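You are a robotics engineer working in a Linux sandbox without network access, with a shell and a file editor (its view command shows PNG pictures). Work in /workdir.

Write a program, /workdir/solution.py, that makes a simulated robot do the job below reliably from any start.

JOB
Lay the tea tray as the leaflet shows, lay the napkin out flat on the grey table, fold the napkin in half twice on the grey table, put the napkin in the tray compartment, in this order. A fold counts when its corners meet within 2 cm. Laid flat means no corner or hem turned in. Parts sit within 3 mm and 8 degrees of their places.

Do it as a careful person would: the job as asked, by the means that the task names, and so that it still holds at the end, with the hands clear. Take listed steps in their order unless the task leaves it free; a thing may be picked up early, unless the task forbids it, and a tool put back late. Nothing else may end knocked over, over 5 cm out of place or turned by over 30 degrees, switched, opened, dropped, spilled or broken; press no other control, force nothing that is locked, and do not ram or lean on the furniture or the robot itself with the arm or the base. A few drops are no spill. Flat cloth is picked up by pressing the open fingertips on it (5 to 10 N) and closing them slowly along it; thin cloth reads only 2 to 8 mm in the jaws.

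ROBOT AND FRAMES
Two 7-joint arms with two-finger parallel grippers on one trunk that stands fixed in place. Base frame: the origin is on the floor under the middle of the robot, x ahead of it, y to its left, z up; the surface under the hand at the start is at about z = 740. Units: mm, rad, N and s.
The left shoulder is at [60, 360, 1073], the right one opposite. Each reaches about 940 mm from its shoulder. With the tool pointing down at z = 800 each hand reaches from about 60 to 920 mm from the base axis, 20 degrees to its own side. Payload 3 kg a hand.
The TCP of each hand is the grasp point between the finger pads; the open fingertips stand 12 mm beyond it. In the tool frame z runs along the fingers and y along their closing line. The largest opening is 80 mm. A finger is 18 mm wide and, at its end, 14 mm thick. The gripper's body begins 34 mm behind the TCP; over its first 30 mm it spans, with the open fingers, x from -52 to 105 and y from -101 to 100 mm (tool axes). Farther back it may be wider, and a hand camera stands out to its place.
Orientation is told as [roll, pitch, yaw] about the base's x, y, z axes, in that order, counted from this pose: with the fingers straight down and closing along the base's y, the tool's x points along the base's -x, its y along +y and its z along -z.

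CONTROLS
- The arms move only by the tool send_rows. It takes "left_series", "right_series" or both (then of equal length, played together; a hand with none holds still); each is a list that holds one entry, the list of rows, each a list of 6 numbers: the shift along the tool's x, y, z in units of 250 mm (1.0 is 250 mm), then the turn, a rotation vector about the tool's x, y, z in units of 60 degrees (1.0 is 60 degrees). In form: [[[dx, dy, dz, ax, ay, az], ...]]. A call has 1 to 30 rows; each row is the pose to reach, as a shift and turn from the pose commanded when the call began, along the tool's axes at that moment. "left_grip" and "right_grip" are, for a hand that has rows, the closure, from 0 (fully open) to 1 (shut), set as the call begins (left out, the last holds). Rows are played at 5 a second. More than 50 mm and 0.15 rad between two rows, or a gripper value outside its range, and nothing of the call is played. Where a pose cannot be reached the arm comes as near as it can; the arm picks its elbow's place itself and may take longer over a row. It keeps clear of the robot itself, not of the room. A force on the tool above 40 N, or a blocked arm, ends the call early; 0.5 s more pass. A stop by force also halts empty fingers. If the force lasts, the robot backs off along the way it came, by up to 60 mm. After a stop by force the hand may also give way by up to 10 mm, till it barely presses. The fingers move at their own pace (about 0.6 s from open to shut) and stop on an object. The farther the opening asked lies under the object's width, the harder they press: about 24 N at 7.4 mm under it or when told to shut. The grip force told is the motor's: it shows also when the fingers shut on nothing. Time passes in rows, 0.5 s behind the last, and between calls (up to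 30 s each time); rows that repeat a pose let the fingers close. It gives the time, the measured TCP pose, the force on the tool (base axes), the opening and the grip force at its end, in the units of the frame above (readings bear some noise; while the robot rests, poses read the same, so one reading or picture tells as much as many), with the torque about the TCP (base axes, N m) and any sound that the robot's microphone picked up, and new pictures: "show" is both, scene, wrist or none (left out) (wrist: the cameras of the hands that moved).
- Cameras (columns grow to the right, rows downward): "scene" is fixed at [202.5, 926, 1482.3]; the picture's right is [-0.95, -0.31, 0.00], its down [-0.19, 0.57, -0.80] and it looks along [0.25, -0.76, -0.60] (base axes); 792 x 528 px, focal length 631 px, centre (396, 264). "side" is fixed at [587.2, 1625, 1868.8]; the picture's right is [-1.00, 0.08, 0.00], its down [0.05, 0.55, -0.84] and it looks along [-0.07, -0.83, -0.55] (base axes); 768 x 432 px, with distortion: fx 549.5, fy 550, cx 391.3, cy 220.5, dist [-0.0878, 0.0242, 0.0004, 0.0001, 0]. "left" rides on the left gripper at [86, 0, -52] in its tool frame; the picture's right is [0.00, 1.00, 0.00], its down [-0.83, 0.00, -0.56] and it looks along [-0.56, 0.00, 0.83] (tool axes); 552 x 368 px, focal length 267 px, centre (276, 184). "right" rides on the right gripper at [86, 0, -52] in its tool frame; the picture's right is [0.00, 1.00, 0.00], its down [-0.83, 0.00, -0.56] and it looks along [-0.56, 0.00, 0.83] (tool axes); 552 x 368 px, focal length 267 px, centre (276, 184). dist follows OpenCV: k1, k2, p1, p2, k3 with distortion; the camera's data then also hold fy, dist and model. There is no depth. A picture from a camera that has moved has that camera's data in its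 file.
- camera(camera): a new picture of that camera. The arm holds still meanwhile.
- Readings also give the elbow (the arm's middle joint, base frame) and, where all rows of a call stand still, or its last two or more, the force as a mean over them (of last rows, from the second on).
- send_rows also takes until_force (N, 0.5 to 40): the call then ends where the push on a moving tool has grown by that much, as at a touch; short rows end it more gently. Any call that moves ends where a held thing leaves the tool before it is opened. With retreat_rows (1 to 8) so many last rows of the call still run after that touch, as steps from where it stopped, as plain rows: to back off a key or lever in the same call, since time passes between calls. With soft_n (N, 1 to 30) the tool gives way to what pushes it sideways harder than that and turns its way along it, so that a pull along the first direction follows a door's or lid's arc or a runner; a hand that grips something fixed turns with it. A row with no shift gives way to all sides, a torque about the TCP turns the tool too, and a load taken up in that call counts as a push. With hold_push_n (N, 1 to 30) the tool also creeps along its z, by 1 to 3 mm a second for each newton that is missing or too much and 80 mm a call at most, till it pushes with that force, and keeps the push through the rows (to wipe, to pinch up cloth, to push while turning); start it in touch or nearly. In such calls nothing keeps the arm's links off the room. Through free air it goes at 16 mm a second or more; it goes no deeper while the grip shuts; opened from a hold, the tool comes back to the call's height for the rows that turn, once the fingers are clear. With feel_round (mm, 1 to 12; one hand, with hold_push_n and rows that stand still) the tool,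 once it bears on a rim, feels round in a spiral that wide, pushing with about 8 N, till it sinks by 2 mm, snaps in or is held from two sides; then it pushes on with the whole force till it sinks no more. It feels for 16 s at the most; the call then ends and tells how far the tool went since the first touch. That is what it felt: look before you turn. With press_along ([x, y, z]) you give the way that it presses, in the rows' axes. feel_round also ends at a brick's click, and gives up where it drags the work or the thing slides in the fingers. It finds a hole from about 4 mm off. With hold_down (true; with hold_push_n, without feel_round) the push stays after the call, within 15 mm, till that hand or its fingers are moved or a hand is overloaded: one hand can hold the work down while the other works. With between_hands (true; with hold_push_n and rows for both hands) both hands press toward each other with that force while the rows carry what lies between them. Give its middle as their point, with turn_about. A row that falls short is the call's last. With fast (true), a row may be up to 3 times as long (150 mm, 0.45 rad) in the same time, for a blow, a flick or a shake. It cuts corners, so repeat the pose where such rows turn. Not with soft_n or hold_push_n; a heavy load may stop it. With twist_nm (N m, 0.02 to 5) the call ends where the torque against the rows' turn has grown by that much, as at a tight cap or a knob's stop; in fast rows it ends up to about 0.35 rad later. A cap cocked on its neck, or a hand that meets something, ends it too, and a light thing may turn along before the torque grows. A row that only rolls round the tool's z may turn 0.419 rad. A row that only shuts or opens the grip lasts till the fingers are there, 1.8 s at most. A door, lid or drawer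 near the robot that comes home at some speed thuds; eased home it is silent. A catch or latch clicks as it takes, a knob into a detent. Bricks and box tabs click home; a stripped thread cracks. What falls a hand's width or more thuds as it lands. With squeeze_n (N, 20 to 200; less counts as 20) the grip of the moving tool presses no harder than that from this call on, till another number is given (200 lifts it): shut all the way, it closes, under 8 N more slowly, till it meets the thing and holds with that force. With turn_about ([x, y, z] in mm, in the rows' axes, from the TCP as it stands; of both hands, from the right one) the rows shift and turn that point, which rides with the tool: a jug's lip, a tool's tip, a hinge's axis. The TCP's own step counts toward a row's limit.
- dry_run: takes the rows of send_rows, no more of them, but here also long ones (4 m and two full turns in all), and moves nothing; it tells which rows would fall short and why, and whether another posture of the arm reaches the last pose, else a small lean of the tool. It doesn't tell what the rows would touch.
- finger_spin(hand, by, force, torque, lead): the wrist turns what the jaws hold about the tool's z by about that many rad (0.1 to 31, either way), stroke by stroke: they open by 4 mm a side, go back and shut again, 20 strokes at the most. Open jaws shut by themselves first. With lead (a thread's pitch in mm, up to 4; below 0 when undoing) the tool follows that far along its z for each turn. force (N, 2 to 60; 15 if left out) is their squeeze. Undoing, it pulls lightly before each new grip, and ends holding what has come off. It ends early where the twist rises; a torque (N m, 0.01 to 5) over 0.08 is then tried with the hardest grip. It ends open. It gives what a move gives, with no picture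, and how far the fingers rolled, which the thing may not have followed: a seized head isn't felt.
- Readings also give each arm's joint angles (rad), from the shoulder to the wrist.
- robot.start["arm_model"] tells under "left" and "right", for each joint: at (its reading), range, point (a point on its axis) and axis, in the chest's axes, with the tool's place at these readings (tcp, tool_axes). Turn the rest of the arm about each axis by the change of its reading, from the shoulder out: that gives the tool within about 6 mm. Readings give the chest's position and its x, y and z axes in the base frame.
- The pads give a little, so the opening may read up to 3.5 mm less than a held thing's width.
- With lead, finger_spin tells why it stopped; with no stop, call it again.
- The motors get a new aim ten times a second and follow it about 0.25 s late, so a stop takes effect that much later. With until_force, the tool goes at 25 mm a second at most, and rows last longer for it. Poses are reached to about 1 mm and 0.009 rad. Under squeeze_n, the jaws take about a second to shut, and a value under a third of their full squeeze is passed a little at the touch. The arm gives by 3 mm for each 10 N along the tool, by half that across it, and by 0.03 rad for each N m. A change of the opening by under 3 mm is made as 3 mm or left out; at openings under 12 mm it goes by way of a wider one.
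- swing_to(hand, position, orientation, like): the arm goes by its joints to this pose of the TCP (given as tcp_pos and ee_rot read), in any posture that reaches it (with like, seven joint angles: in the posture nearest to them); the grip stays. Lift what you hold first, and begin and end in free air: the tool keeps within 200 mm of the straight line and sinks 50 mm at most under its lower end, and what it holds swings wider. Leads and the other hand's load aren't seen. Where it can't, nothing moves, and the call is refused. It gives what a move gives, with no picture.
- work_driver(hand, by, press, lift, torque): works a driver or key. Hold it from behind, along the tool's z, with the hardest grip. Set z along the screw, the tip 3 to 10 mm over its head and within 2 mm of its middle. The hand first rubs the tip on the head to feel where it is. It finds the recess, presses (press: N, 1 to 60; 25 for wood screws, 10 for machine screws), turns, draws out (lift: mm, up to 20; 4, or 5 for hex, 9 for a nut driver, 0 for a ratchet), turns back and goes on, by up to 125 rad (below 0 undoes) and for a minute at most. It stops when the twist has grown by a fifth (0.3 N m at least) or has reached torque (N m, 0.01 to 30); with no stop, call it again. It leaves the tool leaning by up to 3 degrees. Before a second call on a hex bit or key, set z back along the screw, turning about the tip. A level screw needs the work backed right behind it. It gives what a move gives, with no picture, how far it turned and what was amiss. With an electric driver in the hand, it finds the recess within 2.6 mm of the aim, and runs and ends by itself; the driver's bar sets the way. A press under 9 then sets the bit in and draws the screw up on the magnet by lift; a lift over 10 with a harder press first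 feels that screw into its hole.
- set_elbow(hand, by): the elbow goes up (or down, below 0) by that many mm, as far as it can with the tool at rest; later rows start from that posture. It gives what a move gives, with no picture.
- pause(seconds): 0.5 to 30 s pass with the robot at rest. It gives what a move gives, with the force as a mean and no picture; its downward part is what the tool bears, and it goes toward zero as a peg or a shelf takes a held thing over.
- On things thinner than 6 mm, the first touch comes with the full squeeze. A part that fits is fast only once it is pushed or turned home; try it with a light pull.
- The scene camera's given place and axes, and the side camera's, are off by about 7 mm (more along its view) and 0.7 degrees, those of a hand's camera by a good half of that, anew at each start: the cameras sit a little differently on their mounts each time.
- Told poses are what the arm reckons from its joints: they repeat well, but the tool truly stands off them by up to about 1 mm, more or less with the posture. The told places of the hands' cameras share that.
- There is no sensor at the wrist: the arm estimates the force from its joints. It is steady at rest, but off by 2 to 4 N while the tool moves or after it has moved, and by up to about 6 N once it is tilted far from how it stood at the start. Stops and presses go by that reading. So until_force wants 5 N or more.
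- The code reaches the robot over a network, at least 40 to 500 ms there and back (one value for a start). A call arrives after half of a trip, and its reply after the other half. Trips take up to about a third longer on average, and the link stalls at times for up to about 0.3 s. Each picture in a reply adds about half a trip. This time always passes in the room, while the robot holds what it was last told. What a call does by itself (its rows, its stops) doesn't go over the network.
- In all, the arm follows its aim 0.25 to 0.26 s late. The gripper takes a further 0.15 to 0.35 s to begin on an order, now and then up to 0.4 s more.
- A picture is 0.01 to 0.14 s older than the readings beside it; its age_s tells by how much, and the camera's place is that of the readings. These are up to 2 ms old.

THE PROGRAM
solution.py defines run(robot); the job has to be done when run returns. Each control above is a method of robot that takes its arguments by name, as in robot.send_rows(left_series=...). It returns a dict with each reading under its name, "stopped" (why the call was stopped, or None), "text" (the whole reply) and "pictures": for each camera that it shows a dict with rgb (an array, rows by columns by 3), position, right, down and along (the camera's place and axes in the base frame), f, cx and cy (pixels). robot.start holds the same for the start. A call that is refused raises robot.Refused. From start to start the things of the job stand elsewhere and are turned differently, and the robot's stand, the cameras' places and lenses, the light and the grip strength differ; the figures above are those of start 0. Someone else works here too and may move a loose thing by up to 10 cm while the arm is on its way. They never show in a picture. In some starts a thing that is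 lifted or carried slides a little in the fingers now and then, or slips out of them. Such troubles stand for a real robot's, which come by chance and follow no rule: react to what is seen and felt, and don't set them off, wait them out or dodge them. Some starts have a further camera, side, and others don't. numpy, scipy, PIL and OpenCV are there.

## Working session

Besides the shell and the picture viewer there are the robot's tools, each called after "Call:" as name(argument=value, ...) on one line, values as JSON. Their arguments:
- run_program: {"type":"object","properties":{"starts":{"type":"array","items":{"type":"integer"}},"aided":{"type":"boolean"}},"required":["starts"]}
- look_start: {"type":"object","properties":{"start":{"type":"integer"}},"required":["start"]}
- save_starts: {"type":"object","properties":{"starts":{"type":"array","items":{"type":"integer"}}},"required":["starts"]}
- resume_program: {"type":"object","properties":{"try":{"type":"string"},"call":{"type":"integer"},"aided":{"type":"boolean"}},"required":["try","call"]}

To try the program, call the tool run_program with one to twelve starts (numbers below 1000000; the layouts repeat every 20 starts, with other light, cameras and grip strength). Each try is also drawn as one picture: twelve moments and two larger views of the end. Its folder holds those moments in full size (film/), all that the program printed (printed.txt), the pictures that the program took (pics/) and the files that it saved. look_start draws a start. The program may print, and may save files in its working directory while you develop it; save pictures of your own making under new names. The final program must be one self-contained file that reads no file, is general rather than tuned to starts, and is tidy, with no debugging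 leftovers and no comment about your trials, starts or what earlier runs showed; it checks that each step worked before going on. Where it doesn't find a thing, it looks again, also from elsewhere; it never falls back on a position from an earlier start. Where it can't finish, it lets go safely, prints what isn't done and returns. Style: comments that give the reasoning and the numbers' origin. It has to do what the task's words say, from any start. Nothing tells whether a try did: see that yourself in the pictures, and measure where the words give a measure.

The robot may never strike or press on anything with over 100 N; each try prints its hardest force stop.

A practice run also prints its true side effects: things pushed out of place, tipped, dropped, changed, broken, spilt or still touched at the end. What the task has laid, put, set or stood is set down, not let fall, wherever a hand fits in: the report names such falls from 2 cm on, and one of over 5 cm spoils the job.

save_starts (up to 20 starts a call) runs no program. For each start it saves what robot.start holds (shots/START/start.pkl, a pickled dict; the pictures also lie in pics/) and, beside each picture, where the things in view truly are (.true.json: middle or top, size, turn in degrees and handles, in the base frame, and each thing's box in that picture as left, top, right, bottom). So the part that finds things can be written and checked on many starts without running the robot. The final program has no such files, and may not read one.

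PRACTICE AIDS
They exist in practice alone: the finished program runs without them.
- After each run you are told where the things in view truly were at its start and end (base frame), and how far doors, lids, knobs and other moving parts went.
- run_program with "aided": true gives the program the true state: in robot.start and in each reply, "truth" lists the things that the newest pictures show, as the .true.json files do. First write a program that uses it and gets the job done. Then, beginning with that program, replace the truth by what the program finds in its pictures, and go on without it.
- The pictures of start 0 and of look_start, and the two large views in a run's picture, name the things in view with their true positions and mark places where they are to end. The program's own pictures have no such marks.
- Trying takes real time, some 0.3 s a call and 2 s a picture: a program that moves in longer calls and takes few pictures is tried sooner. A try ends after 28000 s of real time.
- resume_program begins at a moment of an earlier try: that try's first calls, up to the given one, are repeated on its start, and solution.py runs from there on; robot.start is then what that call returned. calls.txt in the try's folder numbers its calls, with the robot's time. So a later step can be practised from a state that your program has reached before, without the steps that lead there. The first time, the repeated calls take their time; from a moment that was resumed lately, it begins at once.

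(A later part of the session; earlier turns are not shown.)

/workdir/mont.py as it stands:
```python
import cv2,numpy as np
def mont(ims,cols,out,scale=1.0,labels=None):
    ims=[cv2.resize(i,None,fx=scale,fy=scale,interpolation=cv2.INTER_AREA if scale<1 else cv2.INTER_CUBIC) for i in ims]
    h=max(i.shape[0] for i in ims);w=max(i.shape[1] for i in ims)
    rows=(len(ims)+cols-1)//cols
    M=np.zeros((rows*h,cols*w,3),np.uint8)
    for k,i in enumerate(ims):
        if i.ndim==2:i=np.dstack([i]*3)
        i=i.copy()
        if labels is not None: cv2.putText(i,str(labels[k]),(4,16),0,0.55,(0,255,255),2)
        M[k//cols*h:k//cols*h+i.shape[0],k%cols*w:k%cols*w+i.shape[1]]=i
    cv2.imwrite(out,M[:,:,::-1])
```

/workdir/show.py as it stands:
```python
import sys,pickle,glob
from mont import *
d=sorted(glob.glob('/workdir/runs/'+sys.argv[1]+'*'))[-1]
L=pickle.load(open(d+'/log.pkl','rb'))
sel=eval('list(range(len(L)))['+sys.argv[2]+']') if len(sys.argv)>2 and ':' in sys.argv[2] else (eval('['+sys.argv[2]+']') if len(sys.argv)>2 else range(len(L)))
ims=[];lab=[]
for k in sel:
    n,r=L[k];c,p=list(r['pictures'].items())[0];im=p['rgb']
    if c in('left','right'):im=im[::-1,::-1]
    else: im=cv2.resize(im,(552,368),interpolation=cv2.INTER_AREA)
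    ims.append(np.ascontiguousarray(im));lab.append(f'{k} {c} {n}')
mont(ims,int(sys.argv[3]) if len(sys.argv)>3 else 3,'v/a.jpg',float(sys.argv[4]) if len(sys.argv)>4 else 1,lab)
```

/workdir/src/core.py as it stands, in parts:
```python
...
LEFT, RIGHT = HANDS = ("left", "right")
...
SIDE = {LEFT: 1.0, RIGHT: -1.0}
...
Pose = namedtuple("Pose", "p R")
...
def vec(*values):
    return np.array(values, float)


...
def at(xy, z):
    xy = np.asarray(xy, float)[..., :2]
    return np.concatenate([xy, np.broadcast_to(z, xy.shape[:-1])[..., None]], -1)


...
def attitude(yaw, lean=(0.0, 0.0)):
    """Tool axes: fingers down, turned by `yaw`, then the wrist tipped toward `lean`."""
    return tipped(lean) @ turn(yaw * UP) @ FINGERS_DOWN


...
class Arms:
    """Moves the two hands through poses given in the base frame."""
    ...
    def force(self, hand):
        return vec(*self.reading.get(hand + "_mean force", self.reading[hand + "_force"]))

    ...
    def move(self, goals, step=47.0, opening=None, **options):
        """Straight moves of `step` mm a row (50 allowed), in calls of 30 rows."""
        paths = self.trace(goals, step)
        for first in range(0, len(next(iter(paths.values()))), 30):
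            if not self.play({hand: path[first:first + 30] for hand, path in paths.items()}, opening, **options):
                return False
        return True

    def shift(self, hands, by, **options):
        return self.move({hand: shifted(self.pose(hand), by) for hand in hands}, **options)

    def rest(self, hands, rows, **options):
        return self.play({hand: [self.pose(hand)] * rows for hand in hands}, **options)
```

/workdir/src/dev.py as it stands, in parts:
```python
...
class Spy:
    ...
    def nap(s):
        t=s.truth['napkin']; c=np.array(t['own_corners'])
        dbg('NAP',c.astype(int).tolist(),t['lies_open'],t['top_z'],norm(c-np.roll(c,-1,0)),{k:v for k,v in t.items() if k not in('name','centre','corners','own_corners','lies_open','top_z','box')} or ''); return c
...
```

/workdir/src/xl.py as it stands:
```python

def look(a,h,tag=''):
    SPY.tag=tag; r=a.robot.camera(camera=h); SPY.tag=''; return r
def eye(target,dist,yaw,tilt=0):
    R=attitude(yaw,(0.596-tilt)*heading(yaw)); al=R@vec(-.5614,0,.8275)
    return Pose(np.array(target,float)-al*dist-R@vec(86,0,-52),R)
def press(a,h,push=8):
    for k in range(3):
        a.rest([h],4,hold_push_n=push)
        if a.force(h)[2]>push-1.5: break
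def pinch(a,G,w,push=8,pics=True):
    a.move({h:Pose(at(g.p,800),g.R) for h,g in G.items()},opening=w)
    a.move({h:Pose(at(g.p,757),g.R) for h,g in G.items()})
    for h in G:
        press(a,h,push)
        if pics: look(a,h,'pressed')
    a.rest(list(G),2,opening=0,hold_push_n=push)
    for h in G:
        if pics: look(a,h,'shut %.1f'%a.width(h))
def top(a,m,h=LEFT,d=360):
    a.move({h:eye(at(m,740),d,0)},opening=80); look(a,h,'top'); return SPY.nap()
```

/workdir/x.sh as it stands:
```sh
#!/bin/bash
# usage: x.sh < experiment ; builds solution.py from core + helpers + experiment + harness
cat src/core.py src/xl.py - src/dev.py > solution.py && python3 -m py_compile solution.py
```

View /workdir/v/a.jpg

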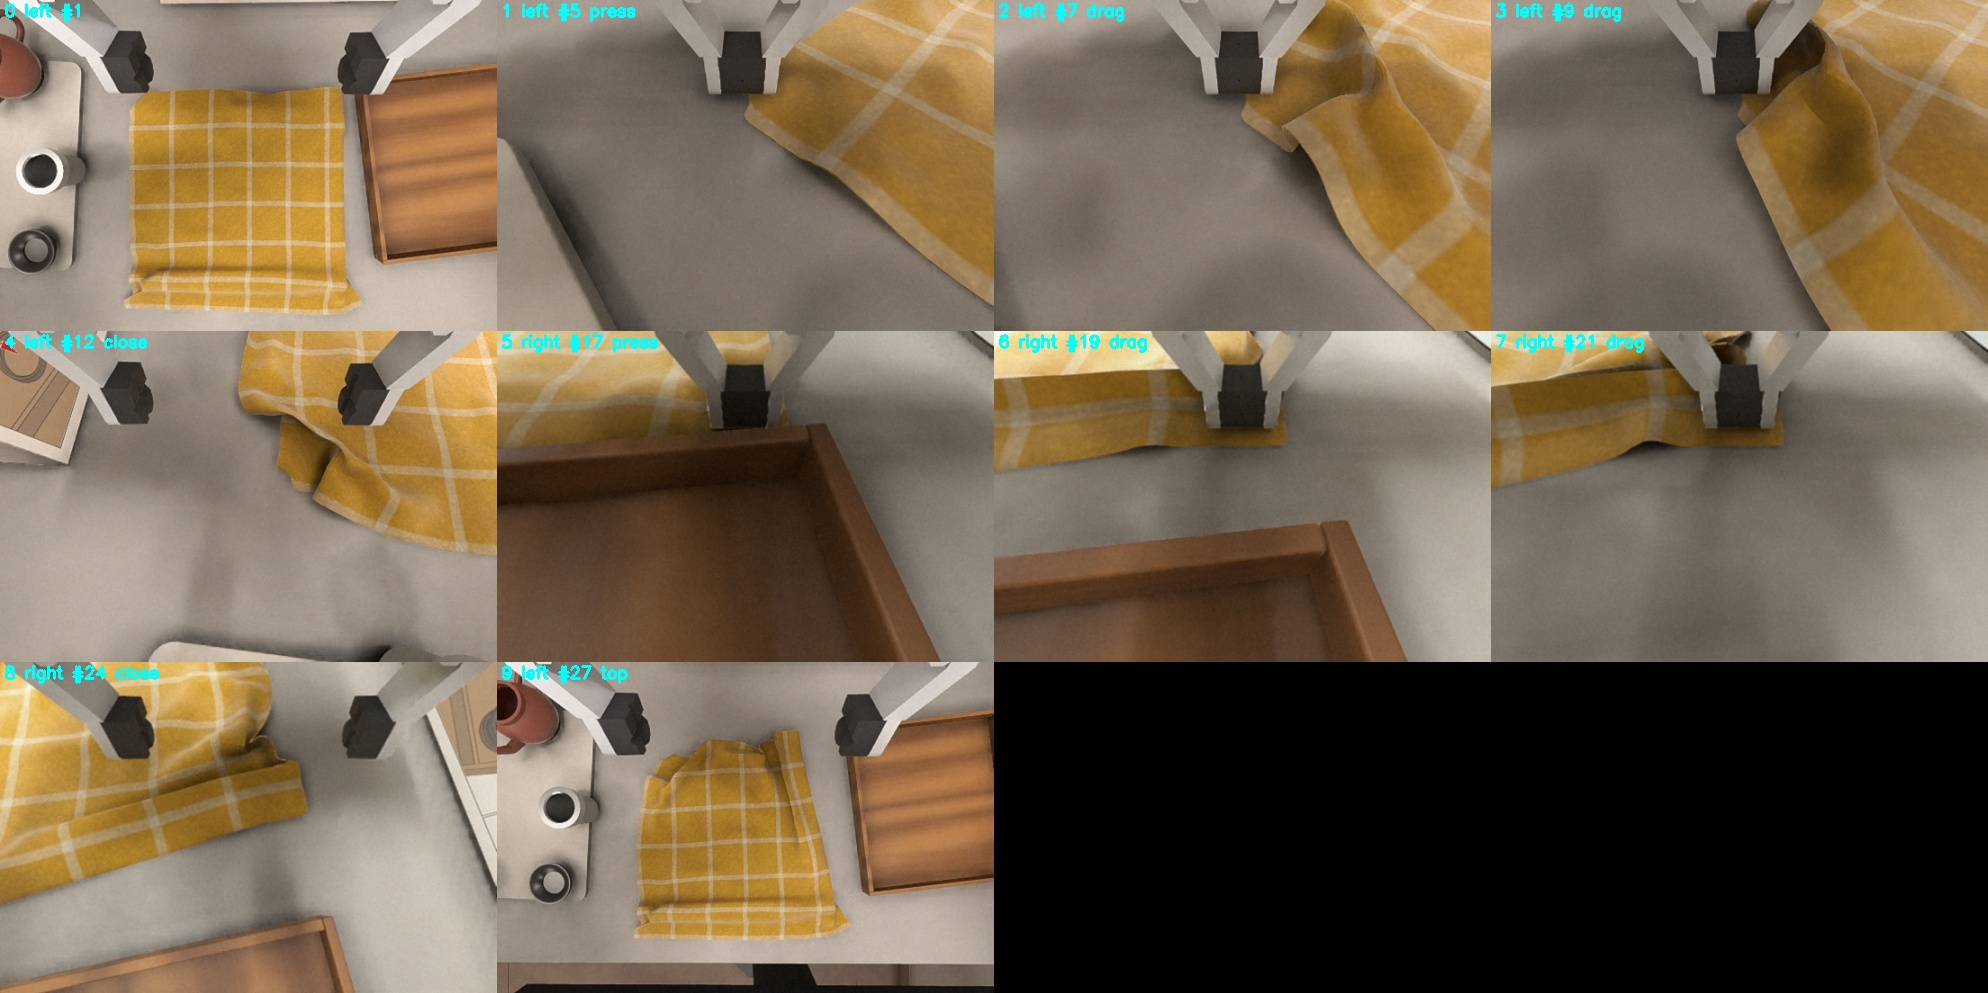

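```bash
cd /workdir
sed -n 64,110p runs/014_start3/calls.txt | tr '\n' ';'; cut -c1-150 runs/014_start3/out.txt
```

```text
64 83.0 s send_rows;65 83.1 s camera;66 86.2 s send_rows;67 87.5 s send_rows;68 88.4 s send_rows;69 89.9 s send_rows;70 91.3 s send_rows;71 92.7 s send_rows;72 92.8 s camera;73 94.3 s send_rows;74 94.5 s camera;75 100.4 s send_rows;76 100.5 s camera;77 100.7 s camera;78 104.2 s send_rows;79 105.8 s send_rows;80 106.6 s send_rows;81 107.4 s send_rows;82 108.2 s send_rows;83 109.0 s send_rows;84 109.2 s camera;85 109.4 s camera;86 109.6 s camera;87 112.2 s send_rows;88 113.0 s send_rows;89 114.2 s send_rows;90 114.4 s camera;91 114.6 s camera;92 114.8 s camera;93 121.5 s send_rows;94 122.5 s send_rows;95 122.7 s camera;96 122.9 s camera;97 124.3 s send_rows;98 125.3 s send_rows;99 126.7 s send_rows;100 128.1 s send_rows;101 130.0 s send_rows;102 130.1 s camera;103 130.3 s camera;104 131.3 s send_rows;105 133.0 s send_rows;106 134.0 s send_rows;107 134.8 s send_rows;108 137.2 s send_rows;109 138.1 s send_rows;110 138.2 s camera;NAP [[298.0, 254.0, 741.0], [587.0, 223.0, 741.0], [599.0, -21.0, 753.0], [318.0, -50.0, 741.0]] 0.82 771.0 [290.7 244.6 282.7 304.7] {}
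l [379.5 241.7 900.5] err [-0.5  0.7  0.5] 0.006 w 44.5 F [-0.3, 1.0, 0.4] None 86.2 2.3
r [380.6 -22.2 898.6] err [ 0.6 -0.2 -1.4] 0.003 w 44.1 F [1.1, -0.7, 0.3] None 86.2 2.3
l [333.6 239.6 799.9] err [-0.4 -1.4 -0.1] 0.011 w 40.3 F [0.2, 1.2, -0.2] None 87.5 1.2
r [339.3 -22.2 800.9] err [-0.7 -0.2  0.9] 0.002 w 39.9 F [0.8, -0.5, -0.2] None 87.5 1.2
l [334.3 241.3 757.2] err [0.3 0.3 0.2] 0.008 w 40.3 F [-1.7, 1.5, -0.7] None 88.4 2.0
r [340.9 -22.1 756.8] err [ 0.9 -0.1 -0.2] 0.0 w 39.9 F [-0.1, 0.5, -0.8] None 88.4 2.0
l [334.3 241.7 755.1] err [ 0.   0.4 -2.1] 0.003 w 40.3 F [-2.1, 0.9, 0.9] None 89.9 4.4
l [334.4 242.  755. ] err [ 0.1  0.3 -0.1] 0.001 w 40.3 F [-1.7, 1.6, 4.5] None 91.3 4.1
l [334.2 242.  755. ] err [-0.2  0.   0. ] 0.002 w 40.3 F [-0.7, 1.5, 7.7] None 92.7 4.3
r [340.1 -21.9 753.9] err [-0.1  0.3 -2.9] 0.003 w 39.9 F [-0.9, -0.9, 8.8] None 94.3 4.4
l [333.9 242.  755.3] err [-0.2  0.1  0.3] 0.002 w 2.7 F [-0.8, 1.0, 2.1] None 100.4 21.3
r [341.  -21.6 754. ] err [0.9 0.3 0.1] 0.007 w 3.4 F [0.4, 0.2, 6.5] None 100.4 21.3
l [ 561.3  244.5 1077.8] err [ 1.3 -0.5 -2.2] 0.005 w 2.7 F [-2.0, 0.9, -1.0] None 104.2 16.1
r [ 559.4   -5.9 1078.3] err [-0.6 -0.9 -1.7] 0.004 w 3.4 F [0.2, -0.7, -1.7] None 104.2 16.1
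l [ 649.6  253.  1059.3] err [-0.4 -1.  -0.7] 0.005 w 2.7 F [-2.4, 1.0, -0.3] None 105.8 5.2
r [ 649.8  -13.  1059.8] err [-0.2  1.  -0.2] 0.008 w 3.4 F [0.2, -1.4, -0.6] None 105.8 5.2
l [ 650.6  257.6 1060.3] err [0.6 0.6 0.3] 0.009 w 2.7 F [-1.6, 1.6, 1.2] None 106.6 3.1
r [ 650.4  -17.7 1060.1] err [ 0.4 -0.7  0.1] 0.004 w 3.4 F [-0.8, -0.5, 0.0] None 106.6 3.1
l [ 650.2  259.6 1060. ] err [ 0.2 -0.4  0. ] 0.006 w 2.7 F [-1.0, 0.3, 0.8] None 107.4 2.1
r [ 649.9  -19.6 1059. ] err [-0.1  0.4 -1. ] 0.005 w 3.4 F [0.0, -0.3, 0.0] None 107.4 2.2
l [ 649.6  263.3 1059.9] err [-0.4  0.3 -0.1] 0.006 w 2.7 F [-1.7, -0.8, -0.1] None 108.2 2.5
r [ 650.1  -22.1 1060.4] err [0.1 0.9 0.4] 0.003 w 3.4 F [-0.2, 1.8, -0.7] None 108.2 2.5
l [ 650.1  265.  1059.9] err [ 0.1 -1.  -0.1] 0.002 w 2.7 F [-0.8, -3.8, -0.7] None 109.0 2.7
r [ 649.4  -25.7 1060.4] err [-0.6  0.3  0.4] 0.006 w 3.4 F [-0.2, 3.2, -0.8] None 109.0 2.7
NAP [[640.0, 277.0, 1041.0], [631.0, 245.0, 802.0], [635.0, -10.0, 793.0], [641.0, -44.0, 1038.0]] 0.09 1062.0 [241.3 255.2 247.4 321. ] {}
l [345.9 264.3 784.2] err [ 0.9  1.3 -0.8] 0.004 w 2.7 F [0.7, 0.1, 0.4] None 112.2 11.0
r [345.7 -25.  785.1] err [ 0.7 -2.   0.1] 0.005 w 3.4 F [0.7, 0.5, 0.7] None 112.2 11.0
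l [320.4 263.4 779.8] err [ 0.4  0.4 -0.2] 0.004 w 2.7 F [-0.8, 2.5, 0.1] None 113.0 2.9
r [320.3 -22.5 780.4] err [0.3 0.5 0.4] 0.004 w 3.4 F [0.8, 0.2, 0.5] None 113.0 2.9
l [339.8 263.1 757.7] err [-0.2  0.1  0.7] 0.002 w 3.0 F [-3.6, -0.5, 6.6] None 114.2 5.3
r [339.5 -23.2 756.5] err [-0.5 -0.2 -0.5] 0.005 w 3.4 F [0.8, 1.9, 1.5] None 114.2 5.3
NAP [[327.0, 275.0, 742.0], [557.0, 253.0, 740.0], [572.0, 4.0, 745.0], [331.0, -44.0, 744.0]] 0.71 759.0 [231.1 249.5 245.7 319. ] {}
l [339.6 262.4 758.2] err [-0.2 -0.7  0.5] 0.001 w 19.8 F [-1.6, 1.4, 1.0] None 121.5 18.0
r [339.3 -23.5 756.7] err [-0.2 -0.3  0.2] 0.009 w 20.1 F [1.8, -0.1, 1.4] None 121.5 18.0
l [340.1 263.3 796.5] err [ 0.5  0.9 -1.7] 0.002 w 19.8 F [-1.2, 1.3, -0.1] None 122.5 3.6
r [339.9 -23.7 796.8] err [ 0.6 -0.2  0.1] 0.0 w 20.1 F [0.0, -1.2, -1.4] None 122.5 3.6
NAP [[312.0, 269.0, 741.0], [557.0, 253.0, 740.0], [572.0, 4.0, 746.0], [315.0, -43.0, 750.0]] 0.73 764.0 [245.5 249.5 261.3 312.1] {}
l [315.6 259.  789.9] err [-0.4  0.  -0.1] 0.001 w 0.0 F [0.4, 0.2, -0.3] None 124.3 1.3
r [318.5 -32.9 790.1] err [-0.5  0.1  0.1] 0.006 w 0.0 F [0.5, -1.7, 0.2] None 124.3 1.3
l [315.3 258.2 756.3] err [-0.3 -0.8  0.4] 0.002 w 0.0 F [-0.5, 0.9, 2.5] None 125.3 1.9
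r [318.2 -32.5 756. ] err [-0.3  0.4 -0.1] 0.0 w 0.0 F [0.3, -0.6, 0.4] None 125.3 1.9
l [315.4 259.  754.8] err [ 0.1  0.8 -1.5] 0.001 w 0.0 F [-5.3, 3.6, 20.3] None 126.7 4.1
r [318.8 -32.6 753.7] err [ 0.3  0.3 -2.4] 0.001 w 0.0 F [0.4, -0.5, 3.2] None 128.1 3.9
l [280.5 263.7 754.9] err [ 0.2 -0.1  0.2] 0.003 w 0.0 F [0.2, 2.4, 5.2] None 130.0 5.3
r [284.6 -37.1 753.5] err [ 0.8  0.5 -0.2] 0.004 w 0.0 F [1.3, -0.1, 5.3] None 130.0 5.3
NAP [[276.0, 275.0, 743.0], [557.0, 253.0, 740.0], [572.0, 4.0, 746.0], [282.0, -49.0, 740.0]] 0.84 758.0 [281.9 249.5 294.9 324.1] {}
l [280.4 264.5 769.4] err [-0.1  0.8 -0.5] 0.002 w 0.0 F [0.2, 1.4, -1.1] None 131.3 3.5
r [283.6 -38.2 766. ] err [-1.  -1.1 -2.5] 0.005 w 0.0 F [1.0, -2.0, -0.2] None 131.3 3.5
l [280.5 264.5 769.4] err [0.1 0.  0. ] 0.0 w 79.8 F [0.1, 1.3, -1.0] None 133.0 2.7
l [280.6 264.5 787.8] err [  0.1   0.  -21.6] 0.0 w 79.8 F [-2.1, 1.2, 0.3] None 134.0 1.7
r [284.4 -38.2 806. ] err [ 0.8 -0.2 -0.2] 0.001 w 0.0 F [0.8, -0.1, 0.7] None 134.0 1.7
l [282.2 264.9 789.7] err [-117.8  -59.6 -110.3] 0.0 w 79.8 F [-1.3, 1.8, -1.1] None 134.8 1.5
r [305.8 -54.  831.5] err [-94.2  64.2 -98.5] 0.002 w 0.0 F [-0.2, -0.4, 1.0] None 134.8 1.5
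r [ 450.8 -299.6  981.1] err [0.8 0.4 1.1] 0.007 w 0.0 F [0.1, -0.4, 0.6] None 137.2 3.5
l [282.3 264.7 789.8] err [-259.7  144.7 -218.9] 1.61 w 79.8 F [-1.1, 0.9, 0.2] None 138.1 2.0
NAP [[275.0, 274.0, 741.0], [557.0, 253.0, 740.0], [572.0, 4.0, 746.0], [283.0, -48.0, 747.0]] 0.85 759.0 [282.8 249.5 293.6 322.2] {}
```

```bash
cd /workdir && ./x.sh <<'EOF'
def run(robot):
    a=Arms(robot)
    def both(x,z,lean,dy=0): return {h:Pose(vec(x,125+SIDE[h]*(143+dy),z),attitude(-SIDE[h]*np.pi/2,(lean,0))) for h in HANDS}
    a.move(both(400,1070,0.4)); a.move(both(280,1070,0.55),step=30)
    a.rest(HANDS,3); look(a,'scene'); SPY.nap()
    a.move(both(590,782,0.0),step=30); look(a,'scene'); SPY.nap()
    a.move(both(575,758,0.0,-2),step=30)
    a.rest(HANDS,2,opening=40); look(a,LEFT); look(a,RIGHT); SPY.nap()
    a.shift(HANDS,vec(0,0,50))
    a.move({RIGHT:Pose(vec(450,-300,980),attitude(0.5)),LEFT:Pose(vec(500,300,950),attitude(-0.5))})
    top(a,(440,110))
    a.move({LEFT:eye((370,230,740),170,-0.5,0.0)},opening=80); look(a,LEFT,'close')
    a.move({LEFT:eye((380,10,740),170,0,0.0)},opening=80); look(a,LEFT,'close')
    a.move({LEFT:eye((540,10,740),170,0,0.0)},opening=80); look(a,LEFT,'close')
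EOF
```

```text
(no output)
```

Call:
resume_program(try="014_start3", call=86, aided=true)

```text
start 3: the program ran to its end; ended at 134 s after 20 calls; force stops 0; side effects: none; picture: runs/018_start3/film.png
truly, at the start (base frame, mm): tea tray middle [483.0, -212.0, 752.0], turned -173.0 degrees; clay teapot middle [591.0, 406.0, 779.0], turned -15.0 degrees; tea infuser middle [464.0, 343.0, 773.0], turned 162.0 degrees; teapot lid middle [561.0, 522.0, 761.0], turned -18.0 degrees; cup saucer middle [360.0, 383.0, 756.0], turned 175.0 degrees; tea cup middle [359.0, 509.0, 769.0], turned 139.0 degrees; napkin middle [467.0, 115.0, 760.0], its own corners [[383.0, 98.0, 741.0], [424.0, 194.0, 741.0], [499.0, 193.0, 741.0], [505.0, 2.0, 741.0]], 25% lying open; grey table top [585.0, 58.0, 740.0], turned 90.0 degrees; tray compartment top [476.0, -158.0, 748.0], turned -173.0 degrees; leaflet middle [790.0, 18.0, 873.0], turned -89.0 degrees
truly, at the end (base frame, mm): tea tray middle [483.0, -212.0, 752.0], turned -173.0 degrees; clay teapot middle [591.0, 406.0, 779.0], turned -15.0 degrees; tea infuser middle [464.0, 343.0, 773.0], turned 162.0 degrees; teapot lid middle [561.0, 522.0, 761.0], turned -18.0 degrees; cup saucer middle [360.0, 383.0, 756.0], turned 175.0 degrees; tea cup middle [359.0, 509.0, 769.0], turned 139.0 degrees; napkin middle [492.0, 114.0, 743.0], its own corners [[561.0, 276.0, 742.0], [355.0, 248.0, 755.0], [354.0, -2.0, 742.0], [557.0, -36.0, 752.0]], 71% lying open; grey table top [585.0, 58.0, 740.0], turned 90.0 degrees; tray compartment top [476.0, -158.0, 748.0], turned -173.0 degrees; leaflet middle [790.0, 18.0, 873.0], turned -89.0 degrees; white parts board middle [473.0, 427.0, 744.0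], turned -93.0 degrees
```

```bash
cd /workdir && cat runs/018_start3/out.txt | cut -c1-220; python3 show.py 018_start3 0: 3 1.1
```

```text
  #1 send_rows   L[400.8,269.2,1068.6][-0.4,0.0,-1.57] w2.7 F[-0.7,-1.7,0.1] R[400.9,-18.6,1069.5][0.39,0.01,1.56] w3.0 F[-0.7,-2.2,0.5] t111.5   rt8 
  #2 send_rows   L[279.5,267.7,1070.7][-0.55,-0.0,-1.57] w2.7 F[0.5,1.2,0.3] R[280.3,-18.9,1070.7][0.56,-0.0,1.58] w3.0 F[1.5,-1.5,0.3] t113.1   rt13 
  #3 send_rows   L[279.6,267.7,1070.7][-0.55,-0.0,-1.57] w2.7 F[0.83,1.35,-0.64] R[279.8,-18.8,1071.1][0.56,-0.0,1.58] w3.0 F[0.95,-1.21,0.36] t114.3   rt16 
  #4 camera {'camera': 'scene'}    rt17 
NAP [[259, 276, 1056], [254, 253, 814], [256, -8, 804], [262, -38, 1056]] 0.11 1075.0 [243.1 261.2 253.9 314. ] 
  #5 send_rows   L[588.5,268.6,782.1][-0.0,0.0,-1.57] w2.7 F[-1.6,1.9,0.5] R[589.7,-18.6,782.4][0.0,0.0,1.57] w3.4 F[0.0,-1.0,0.8] t118.2   rt32 
  #6 camera {'camera': 'scene'}    rt33 
NAP [[577, 278, 762], [355, 248, 755], [354, -2, 742], [581, -37, 765]] 0.7 786.0 [224.1 250.3 230.8 315. ] 
  #7 send_rows   L[576.0,266.4,758.0][0.0,-0.0,-1.57] w2.7 F[-1.1,0.3,1.9] R[575.9,-16.7,758.3][-0.0,-0.01,1.57] w3.0 F[1.0,-1.5,1.1] t119.2   rt36 
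  #8 send_rows {'left_grip': 0.5, 'right_grip': 0.5}  L[575.8,266.4,756.9][0.0,-0.0,-1.57] w39.5 F[-1.55,0.6,1.66] R[575.8,-16.7,758.2][-0.0,-0.0,1.57] w40.3 F[1.04,-1.49,0.78] t120.8   rt40 
  #9 camera {'camera': 'left'}    rt41 
  #10 camera {'camera': 'right'}    rt43 
NAP [[561, 276, 742], [355, 248, 755], [354, -2, 742], [557, -36, 749]] 0.71 764.0 [208.3 250.3 205.9 312.1] 
  #11 send_rows   L[575.5,266.8,807.6][0.0,-0.0,-1.57] w39.5 F[0.3,1.5,0.3] R[575.7,-16.4,807.4][-0.0,-0.0,1.57] w40.3 F[0.6,-1.0,-0.5] t122.2   rt46 
  #12 send_rows   L[500.6,299.2,950.1][0.0,0.0,-0.5] w39.5 F[0.1,-0.2,0.7] R[450.2,-299.0,981.8][-0.0,0.0,0.5] w40.3 F[-0.2,-1.5,1.0] t124.7   rt47 
  #13 send_rows {'left_grip': 0.0}  L[480.5,109.7,1008.1][0.0,0.59,0.0] w79.8 F[-2.1,0.6,1.8] t126.9   rt49 
  #14 camera {'camera': 'left'}    rt50 
NAP [[561, 276, 742], [355, 248, 755], [354, -2, 742], [557, -36, 752]] 0.71 764.0 [208.3 250.3 206.1 312.2] 
  #15 send_rows {'left_grip': 0.0}  L[407.3,209.3,819.5][-0.0,0.6,-0.5] w79.8 F[-0.8,0.8,0.7] t128.7   rt51 
  #16 camera {'camera': 'left'}    rt51 
  #17 send_rows {'left_grip': 0.0}  L[421.3,10.2,817.9][0.0,0.6,-0.0] w79.8 F[0.9,0.4,0.5] t131.3   rt53 
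  #18 camera {'camera': 'left'}    rt54 
  #19 send_rows {'left_grip': 0.0}  L[581.6,10.1,818.5][-0.0,0.6,0.0] w79.8 F[-0.4,0.1,2.7] t133.7   rt55 
  #20 camera {'camera': 'left'}    rt56 
```

View /workdir/v/a.jpg

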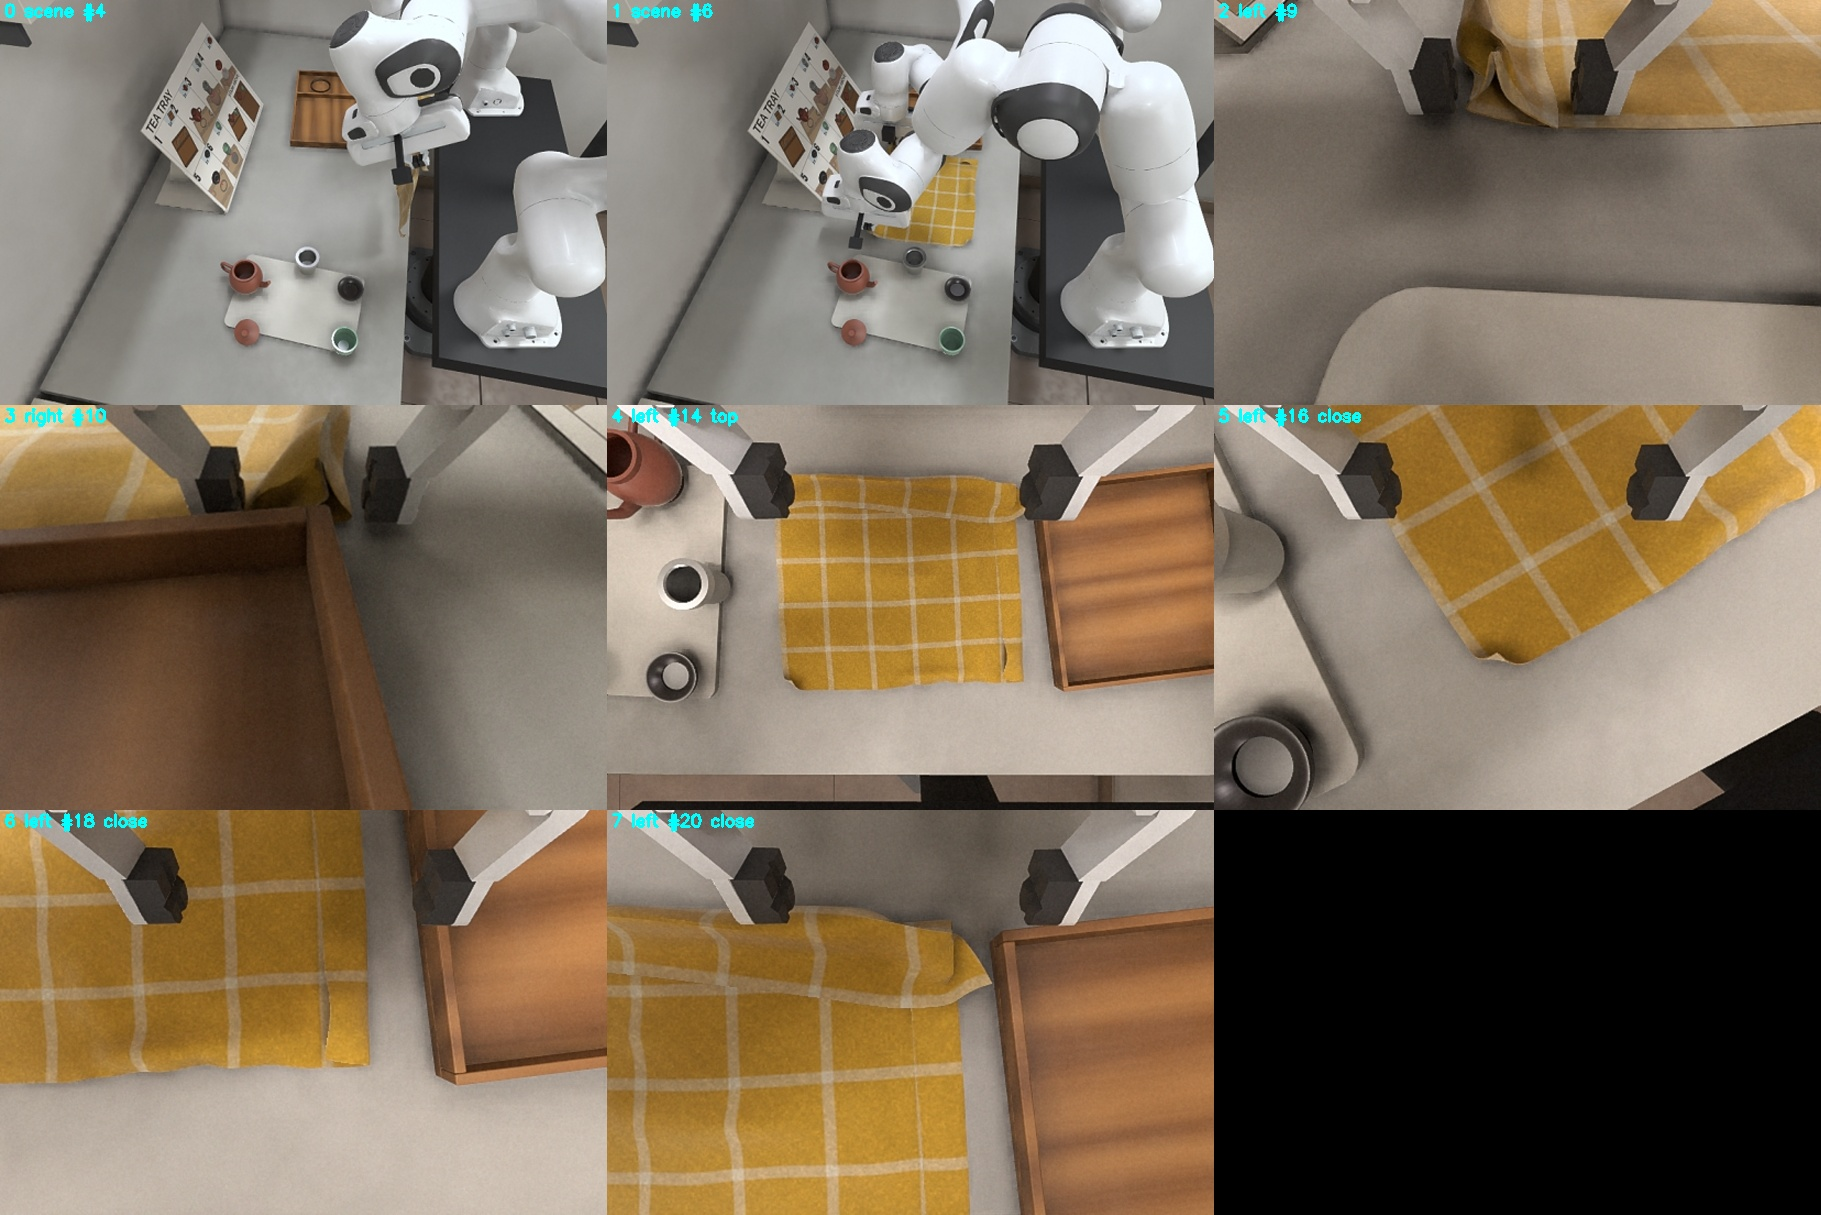

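```bash
cd /workdir && tail -3 runs/018_start3/calls.txt; cat >> src/xl.py <<'EOF'
def down(a,h,xy,R,push,w=0,**k):
    a.move({h:[Pose(at(xy,800),R),Pose(at(xy,757),R)]},opening=w)
    for i in range(3):
        a.rest([h],3,hold_push_n=push,**k)
        if a.force(h)[2]>push-1.5: break
EOF
./x.sh <<'EOF'
def run(robot):
    a=Arms(robot)
    a.move({LEFT:eye((355,248,745),150,-1.2,0.6)},opening=80); look(a,LEFT,'close')
    a.move({LEFT:eye((355,248,745),150,0.2,0.5)},opening=80); look(a,LEFT,'close')
    R=attitude(-0.8,(0.2,0))
    a.move({LEFT:Pose(vec(390,230,830),R)},opening=0)
    down(a,RIGHT,(470,30),attitude(1.57),12,hold_down=True)
    down(a,LEFT,(385,220),R,4); look(a,LEFT,'down'); SPY.nap()
    for k in range(3):
        a.shift([LEFT],vec(-20,18,0),step=8,hold_push_n=4); look(a,LEFT,'drag'); SPY.nap()
    a.shift([LEFT],vec(30,-20,50))
    a.move({LEFT:eye((355,248,745),150,-1.2,0.6)},opening=80); look(a,LEFT,'close'); SPY.nap()
    a.shift([RIGHT],vec(0,0,50))
    down(a,LEFT,(400,245),attitude(-1.57),12,hold_down=True)
    down(a,RIGHT,(368,20),attitude(1.57),4); look(a,RIGHT,'down'); SPY.nap()
    for k in range(3):
        a.shift([RIGHT],vec(0,-23,0),step=8,hold_push_n=4); look(a,RIGHT,'drag'); SPY.nap()
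    a.shift(HANDS,vec(0,0,50))
    a.move({RIGHT:Pose(vec(450,-300,980),attitude(0.5)),LEFT:Pose(vec(500,300,950),attitude(-0.5))})
    top(a,(460,110))
EOF
```

```text
104 131.4 s camera
105 133.7 s send_rows
106 133.8 s camera
```

Call:
resume_program(try="018_start3", call=100, aided=true)

```text
start 3: the program ran to its end; ended at 170 s after 38 calls; force stops 0; side effects: none; picture: runs/019_start3/film.png
truly, at the start (base frame, mm): tea tray middle [483.0, -212.0, 752.0], turned -173.0 degrees; clay teapot middle [591.0, 406.0, 779.0], turned -15.0 degrees; tea infuser middle [464.0, 343.0, 773.0], turned 162.0 degrees; teapot lid middle [561.0, 522.0, 761.0], turned -18.0 degrees; cup saucer middle [360.0, 383.0, 756.0], turned 175.0 degrees; tea cup middle [359.0, 509.0, 769.0], turned 139.0 degrees; napkin middle [467.0, 115.0, 760.0], its own corners [[383.0, 98.0, 741.0], [424.0, 194.0, 741.0], [499.0, 193.0, 741.0], [505.0, 2.0, 741.0]], 25% lying open; grey table top [585.0, 58.0, 740.0], turned 90.0 degrees; tray compartment top [476.0, -158.0, 748.0], turned -173.0 degrees; leaflet middle [790.0, 18.0, 873.0], turned -89.0 degrees
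truly, at the end (base frame, mm): tea tray middle [483.0, -212.0, 752.0], turned -173.0 degrees; clay teapot middle [591.0, 406.0, 779.0], turned -15.0 degrees; tea infuser middle [464.0, 343.0, 773.0], turned 162.0 degrees; teapot lid middle [561.0, 522.0, 761.0], turned -18.0 degrees; cup saucer middle [360.0, 383.0, 756.0], turned 175.0 degrees; tea cup middle [359.0, 509.0, 769.0], turned 139.0 degrees; napkin middle [473.0, 104.0, 743.0], its own corners [[522.0, 275.0, 743.0], [314.0, 216.0, 755.0], [351.0, -43.0, 742.0], [552.0, -34.0, 752.0]], 69% lying open; grey table top [585.0, 58.0, 740.0], turned 90.0 degrees; tray compartment top [476.0, -158.0, 748.0], turned -173.0 degrees; leaflet middle [790.0, 18.0, 873.0], turned -89.0 degrees; white parts board middle [473.0, 427.0, 744.0], turned -93.0 degrees
```

```bash
cd /workdir && cat runs/019_start3/out.txt | grep -v camera | cut -c1-220; python3 show.py 019_start3 0: 3 1.1
```

```text
  #1 send_rows {'left_grip': 0.0}  L[355.3,245.6,817.0][-0.0,-0.0,-1.21] w79.8 F[-2.1,1.2,2.8] t130.1   rt3 
  #3 send_rows {'left_grip': 0.0}  L[363.8,249.4,817.6][0.0,0.1,0.21] w79.8 F[-0.2,0.2,1.7] t133.2   rt7 
  #5 send_rows {'left_grip': 1.0}  L[389.8,231.0,829.9][-0.15,0.13,-0.81] w0.0 F[-1.3,2.0,1.1] t135.6   rt10 
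  #6 send_rows {'right_grip': 1.0}  R[469.7,29.5,756.7][-0.0,-0.0,1.57] w0.0 F[-0.6,-1.5,0.2] t138.3   rt13 
  #7 send_rows {'hold_push_n': 12, 'hold_down': True}  R[471.1,30.3,753.1][-0.0,-0.0,1.57] w0.0 F[-0.18,-1.89,9.43] t139.6   rt16 
  #8 send_rows {'hold_push_n': 12, 'hold_down': True}  R[471.2,30.3,753.1][-0.0,-0.0,1.57] w0.0 F[-0.45,-1.73,11.87] t140.8   rt19 
  #9 send_rows {'left_grip': 1.0}  L[384.7,219.4,756.7][-0.14,0.14,-0.81] w0.0 F[-0.6,0.9,0.8] t141.8   rt22 
  #10 send_rows {'hold_push_n': 4}  L[384.4,219.8,756.2][-0.14,0.14,-0.81] w0.0 F[-0.31,0.91,2.77] t143.1   rt25 
NAP [[561, 276, 742], [355, 248, 755], [354, -2, 742], [556, -35, 753]] 0.71 764.0 [208.3 250.3 205.  311.2] 
  #12 send_rows {'hold_push_n': 4}  L[364.6,238.1,756.3][-0.14,0.14,-0.81] w0.0 F[-0.5,-2.2,3.4] t144.7   rt31 
NAP [[549, 281, 742], [345, 251, 756], [355, 3, 742], [558, -31, 753]] 0.7 765.0 [206.7 248.6 206.1 312.3] 
  #14 send_rows {'hold_push_n': 4}  L[343.7,255.8,756.4][-0.14,0.14,-0.81] w0.0 F[1.3,0.3,0.6] t146.3   rt37 
NAP [[542, 283, 742], [330, 259, 754], [356, 4, 742], [558, -30, 753]] 0.7 765.0 [213.7 256.6 205.1 313.6] 
  #16 send_rows {'hold_push_n': 4}  L[323.6,273.9,756.4][-0.14,0.14,-0.81] w0.0 F[-0.5,-1.0,0.0] t148.0   rt41 
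NAP [[525, 285, 742], [313, 257, 747], [359, 9, 742], [559, -25, 752]] 0.67 765.0 [213.9 252.3 203.1 312. ] 
  #18 send_rows   L[353.7,253.3,806.3][-0.14,0.14,-0.81] w0.0 F[-0.9,0.3,0.8] t149.2   rt44 
  #19 send_rows {'left_grip': 0.0}  L[356.0,247.3,817.0][-0.0,-0.0,-1.2] w79.8 F[-0.2,1.7,0.0] t150.6   rt49 
NAP [[525, 285, 742], [318, 254, 755], [359, 9, 742], [559, -25, 752]] 0.67 765.0 [209.7 248.7 203.1 312. ] 
  #21 send_rows   R[470.4,29.4,797.3][-0.0,-0.0,1.57] w0.0 F[-1.5,-0.9,-0.7] t151.9   rt53 
  #22 send_rows {'left_grip': 1.0}  L[400.2,244.8,757.6][0.0,0.0,-1.57] w0.0 F[-0.5,0.5,2.2] t153.3   rt55 
  #23 send_rows {'hold_push_n': 12, 'hold_down': True}  L[400.4,245.1,753.7][0.0,0.0,-1.56] w0.0 F[-0.65,1.89,5.81] t154.5   rt58 
  #24 send_rows {'hold_push_n': 12, 'hold_down': True}  L[400.9,244.3,753.5][0.0,0.0,-1.56] w0.0 F[-1.7,1.89,12.0] t155.7   rt62 
  #25 send_rows {'right_grip': 1.0}  R[368.0,19.9,757.6][0.0,0.0,1.57] w0.0 F[0.4,0.3,0.3] t157.3   rt65 
  #26 send_rows {'hold_push_n': 4}  R[367.8,20.4,753.9][0.0,0.0,1.57] w0.0 F[0.79,0.69,0.87] t158.6   rt69 
  #27 send_rows {'hold_push_n': 4}  R[368.4,20.6,753.5][0.0,0.0,1.57] w0.0 F[1.34,0.94,3.54] t159.8   rt73 
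NAP [[525, 284, 742], [318, 253, 755], [359, 8, 741], [559, -25, 752]] 0.67 765.0 [209.7 248.8 203.  311. ] 
  #29 send_rows {'hold_push_n': 4}  R[368.8,-2.0,753.7][0.0,0.0,1.57] w0.0 F[0.5,0.6,4.7] t161.2   rt78 
NAP [[525, 284, 742], [314, 245, 756], [358, -14, 741], [563, -26, 752]] 0.7 765.0 [215.  263.1 205.6 312.5] 
  #31 send_rows {'hold_push_n': 4}  R[368.3,-25.7,753.6][0.0,0.0,1.57] w0.0 F[0.5,1.4,3.1] t162.8   rt83 
NAP [[525, 281, 742], [319, 226, 756], [359, -41, 741], [558, -27, 751]] 0.69 765.0 [213.7 270.4 199.7 309.9] 
  #33 send_rows {'hold_push_n': 4}  R[367.5,-47.7,753.7][0.0,0.0,1.57] w0.0 F[-0.5,3.1,4.3] t164.2   rt89 
NAP [[524, 278, 742], [320, 221, 756], [365, -62, 742], [550, -31, 752]] 0.68 765.0 [212.3 286.9 187.8 310.3] 
  #35 send_rows   L[400.7,245.3,799.8][0.0,0.0,-1.56] w0.0 F[-0.5,2.0,0.0] R[368.5,-49.5,802.2][0.0,0.0,1.57] w0.0 F[0.3,0.3,-0.1] t165.4   rt95 
  #36 send_rows   L[499.4,299.6,951.0][-0.0,-0.0,-0.5] w0.0 F[-1.1,-0.2,-0.8] R[449.3,-300.1,980.1][0.0,-0.0,0.5] w0.0 F[-1.3,-0.8,0.4] t167.7   rt98 
  #37 send_rows {'left_grip': 0.0}  L[502.1,109.1,1007.8][0.01,0.6,0.0] w80.2 F[-1.0,0.8,-0.2] t169.9   rt101 
NAP [[522, 275, 743], [314, 216, 755], [351, -43, 742], [552, -34, 752]] 0.69 765.0 [216.5 262.  201.4 310.6] 
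```

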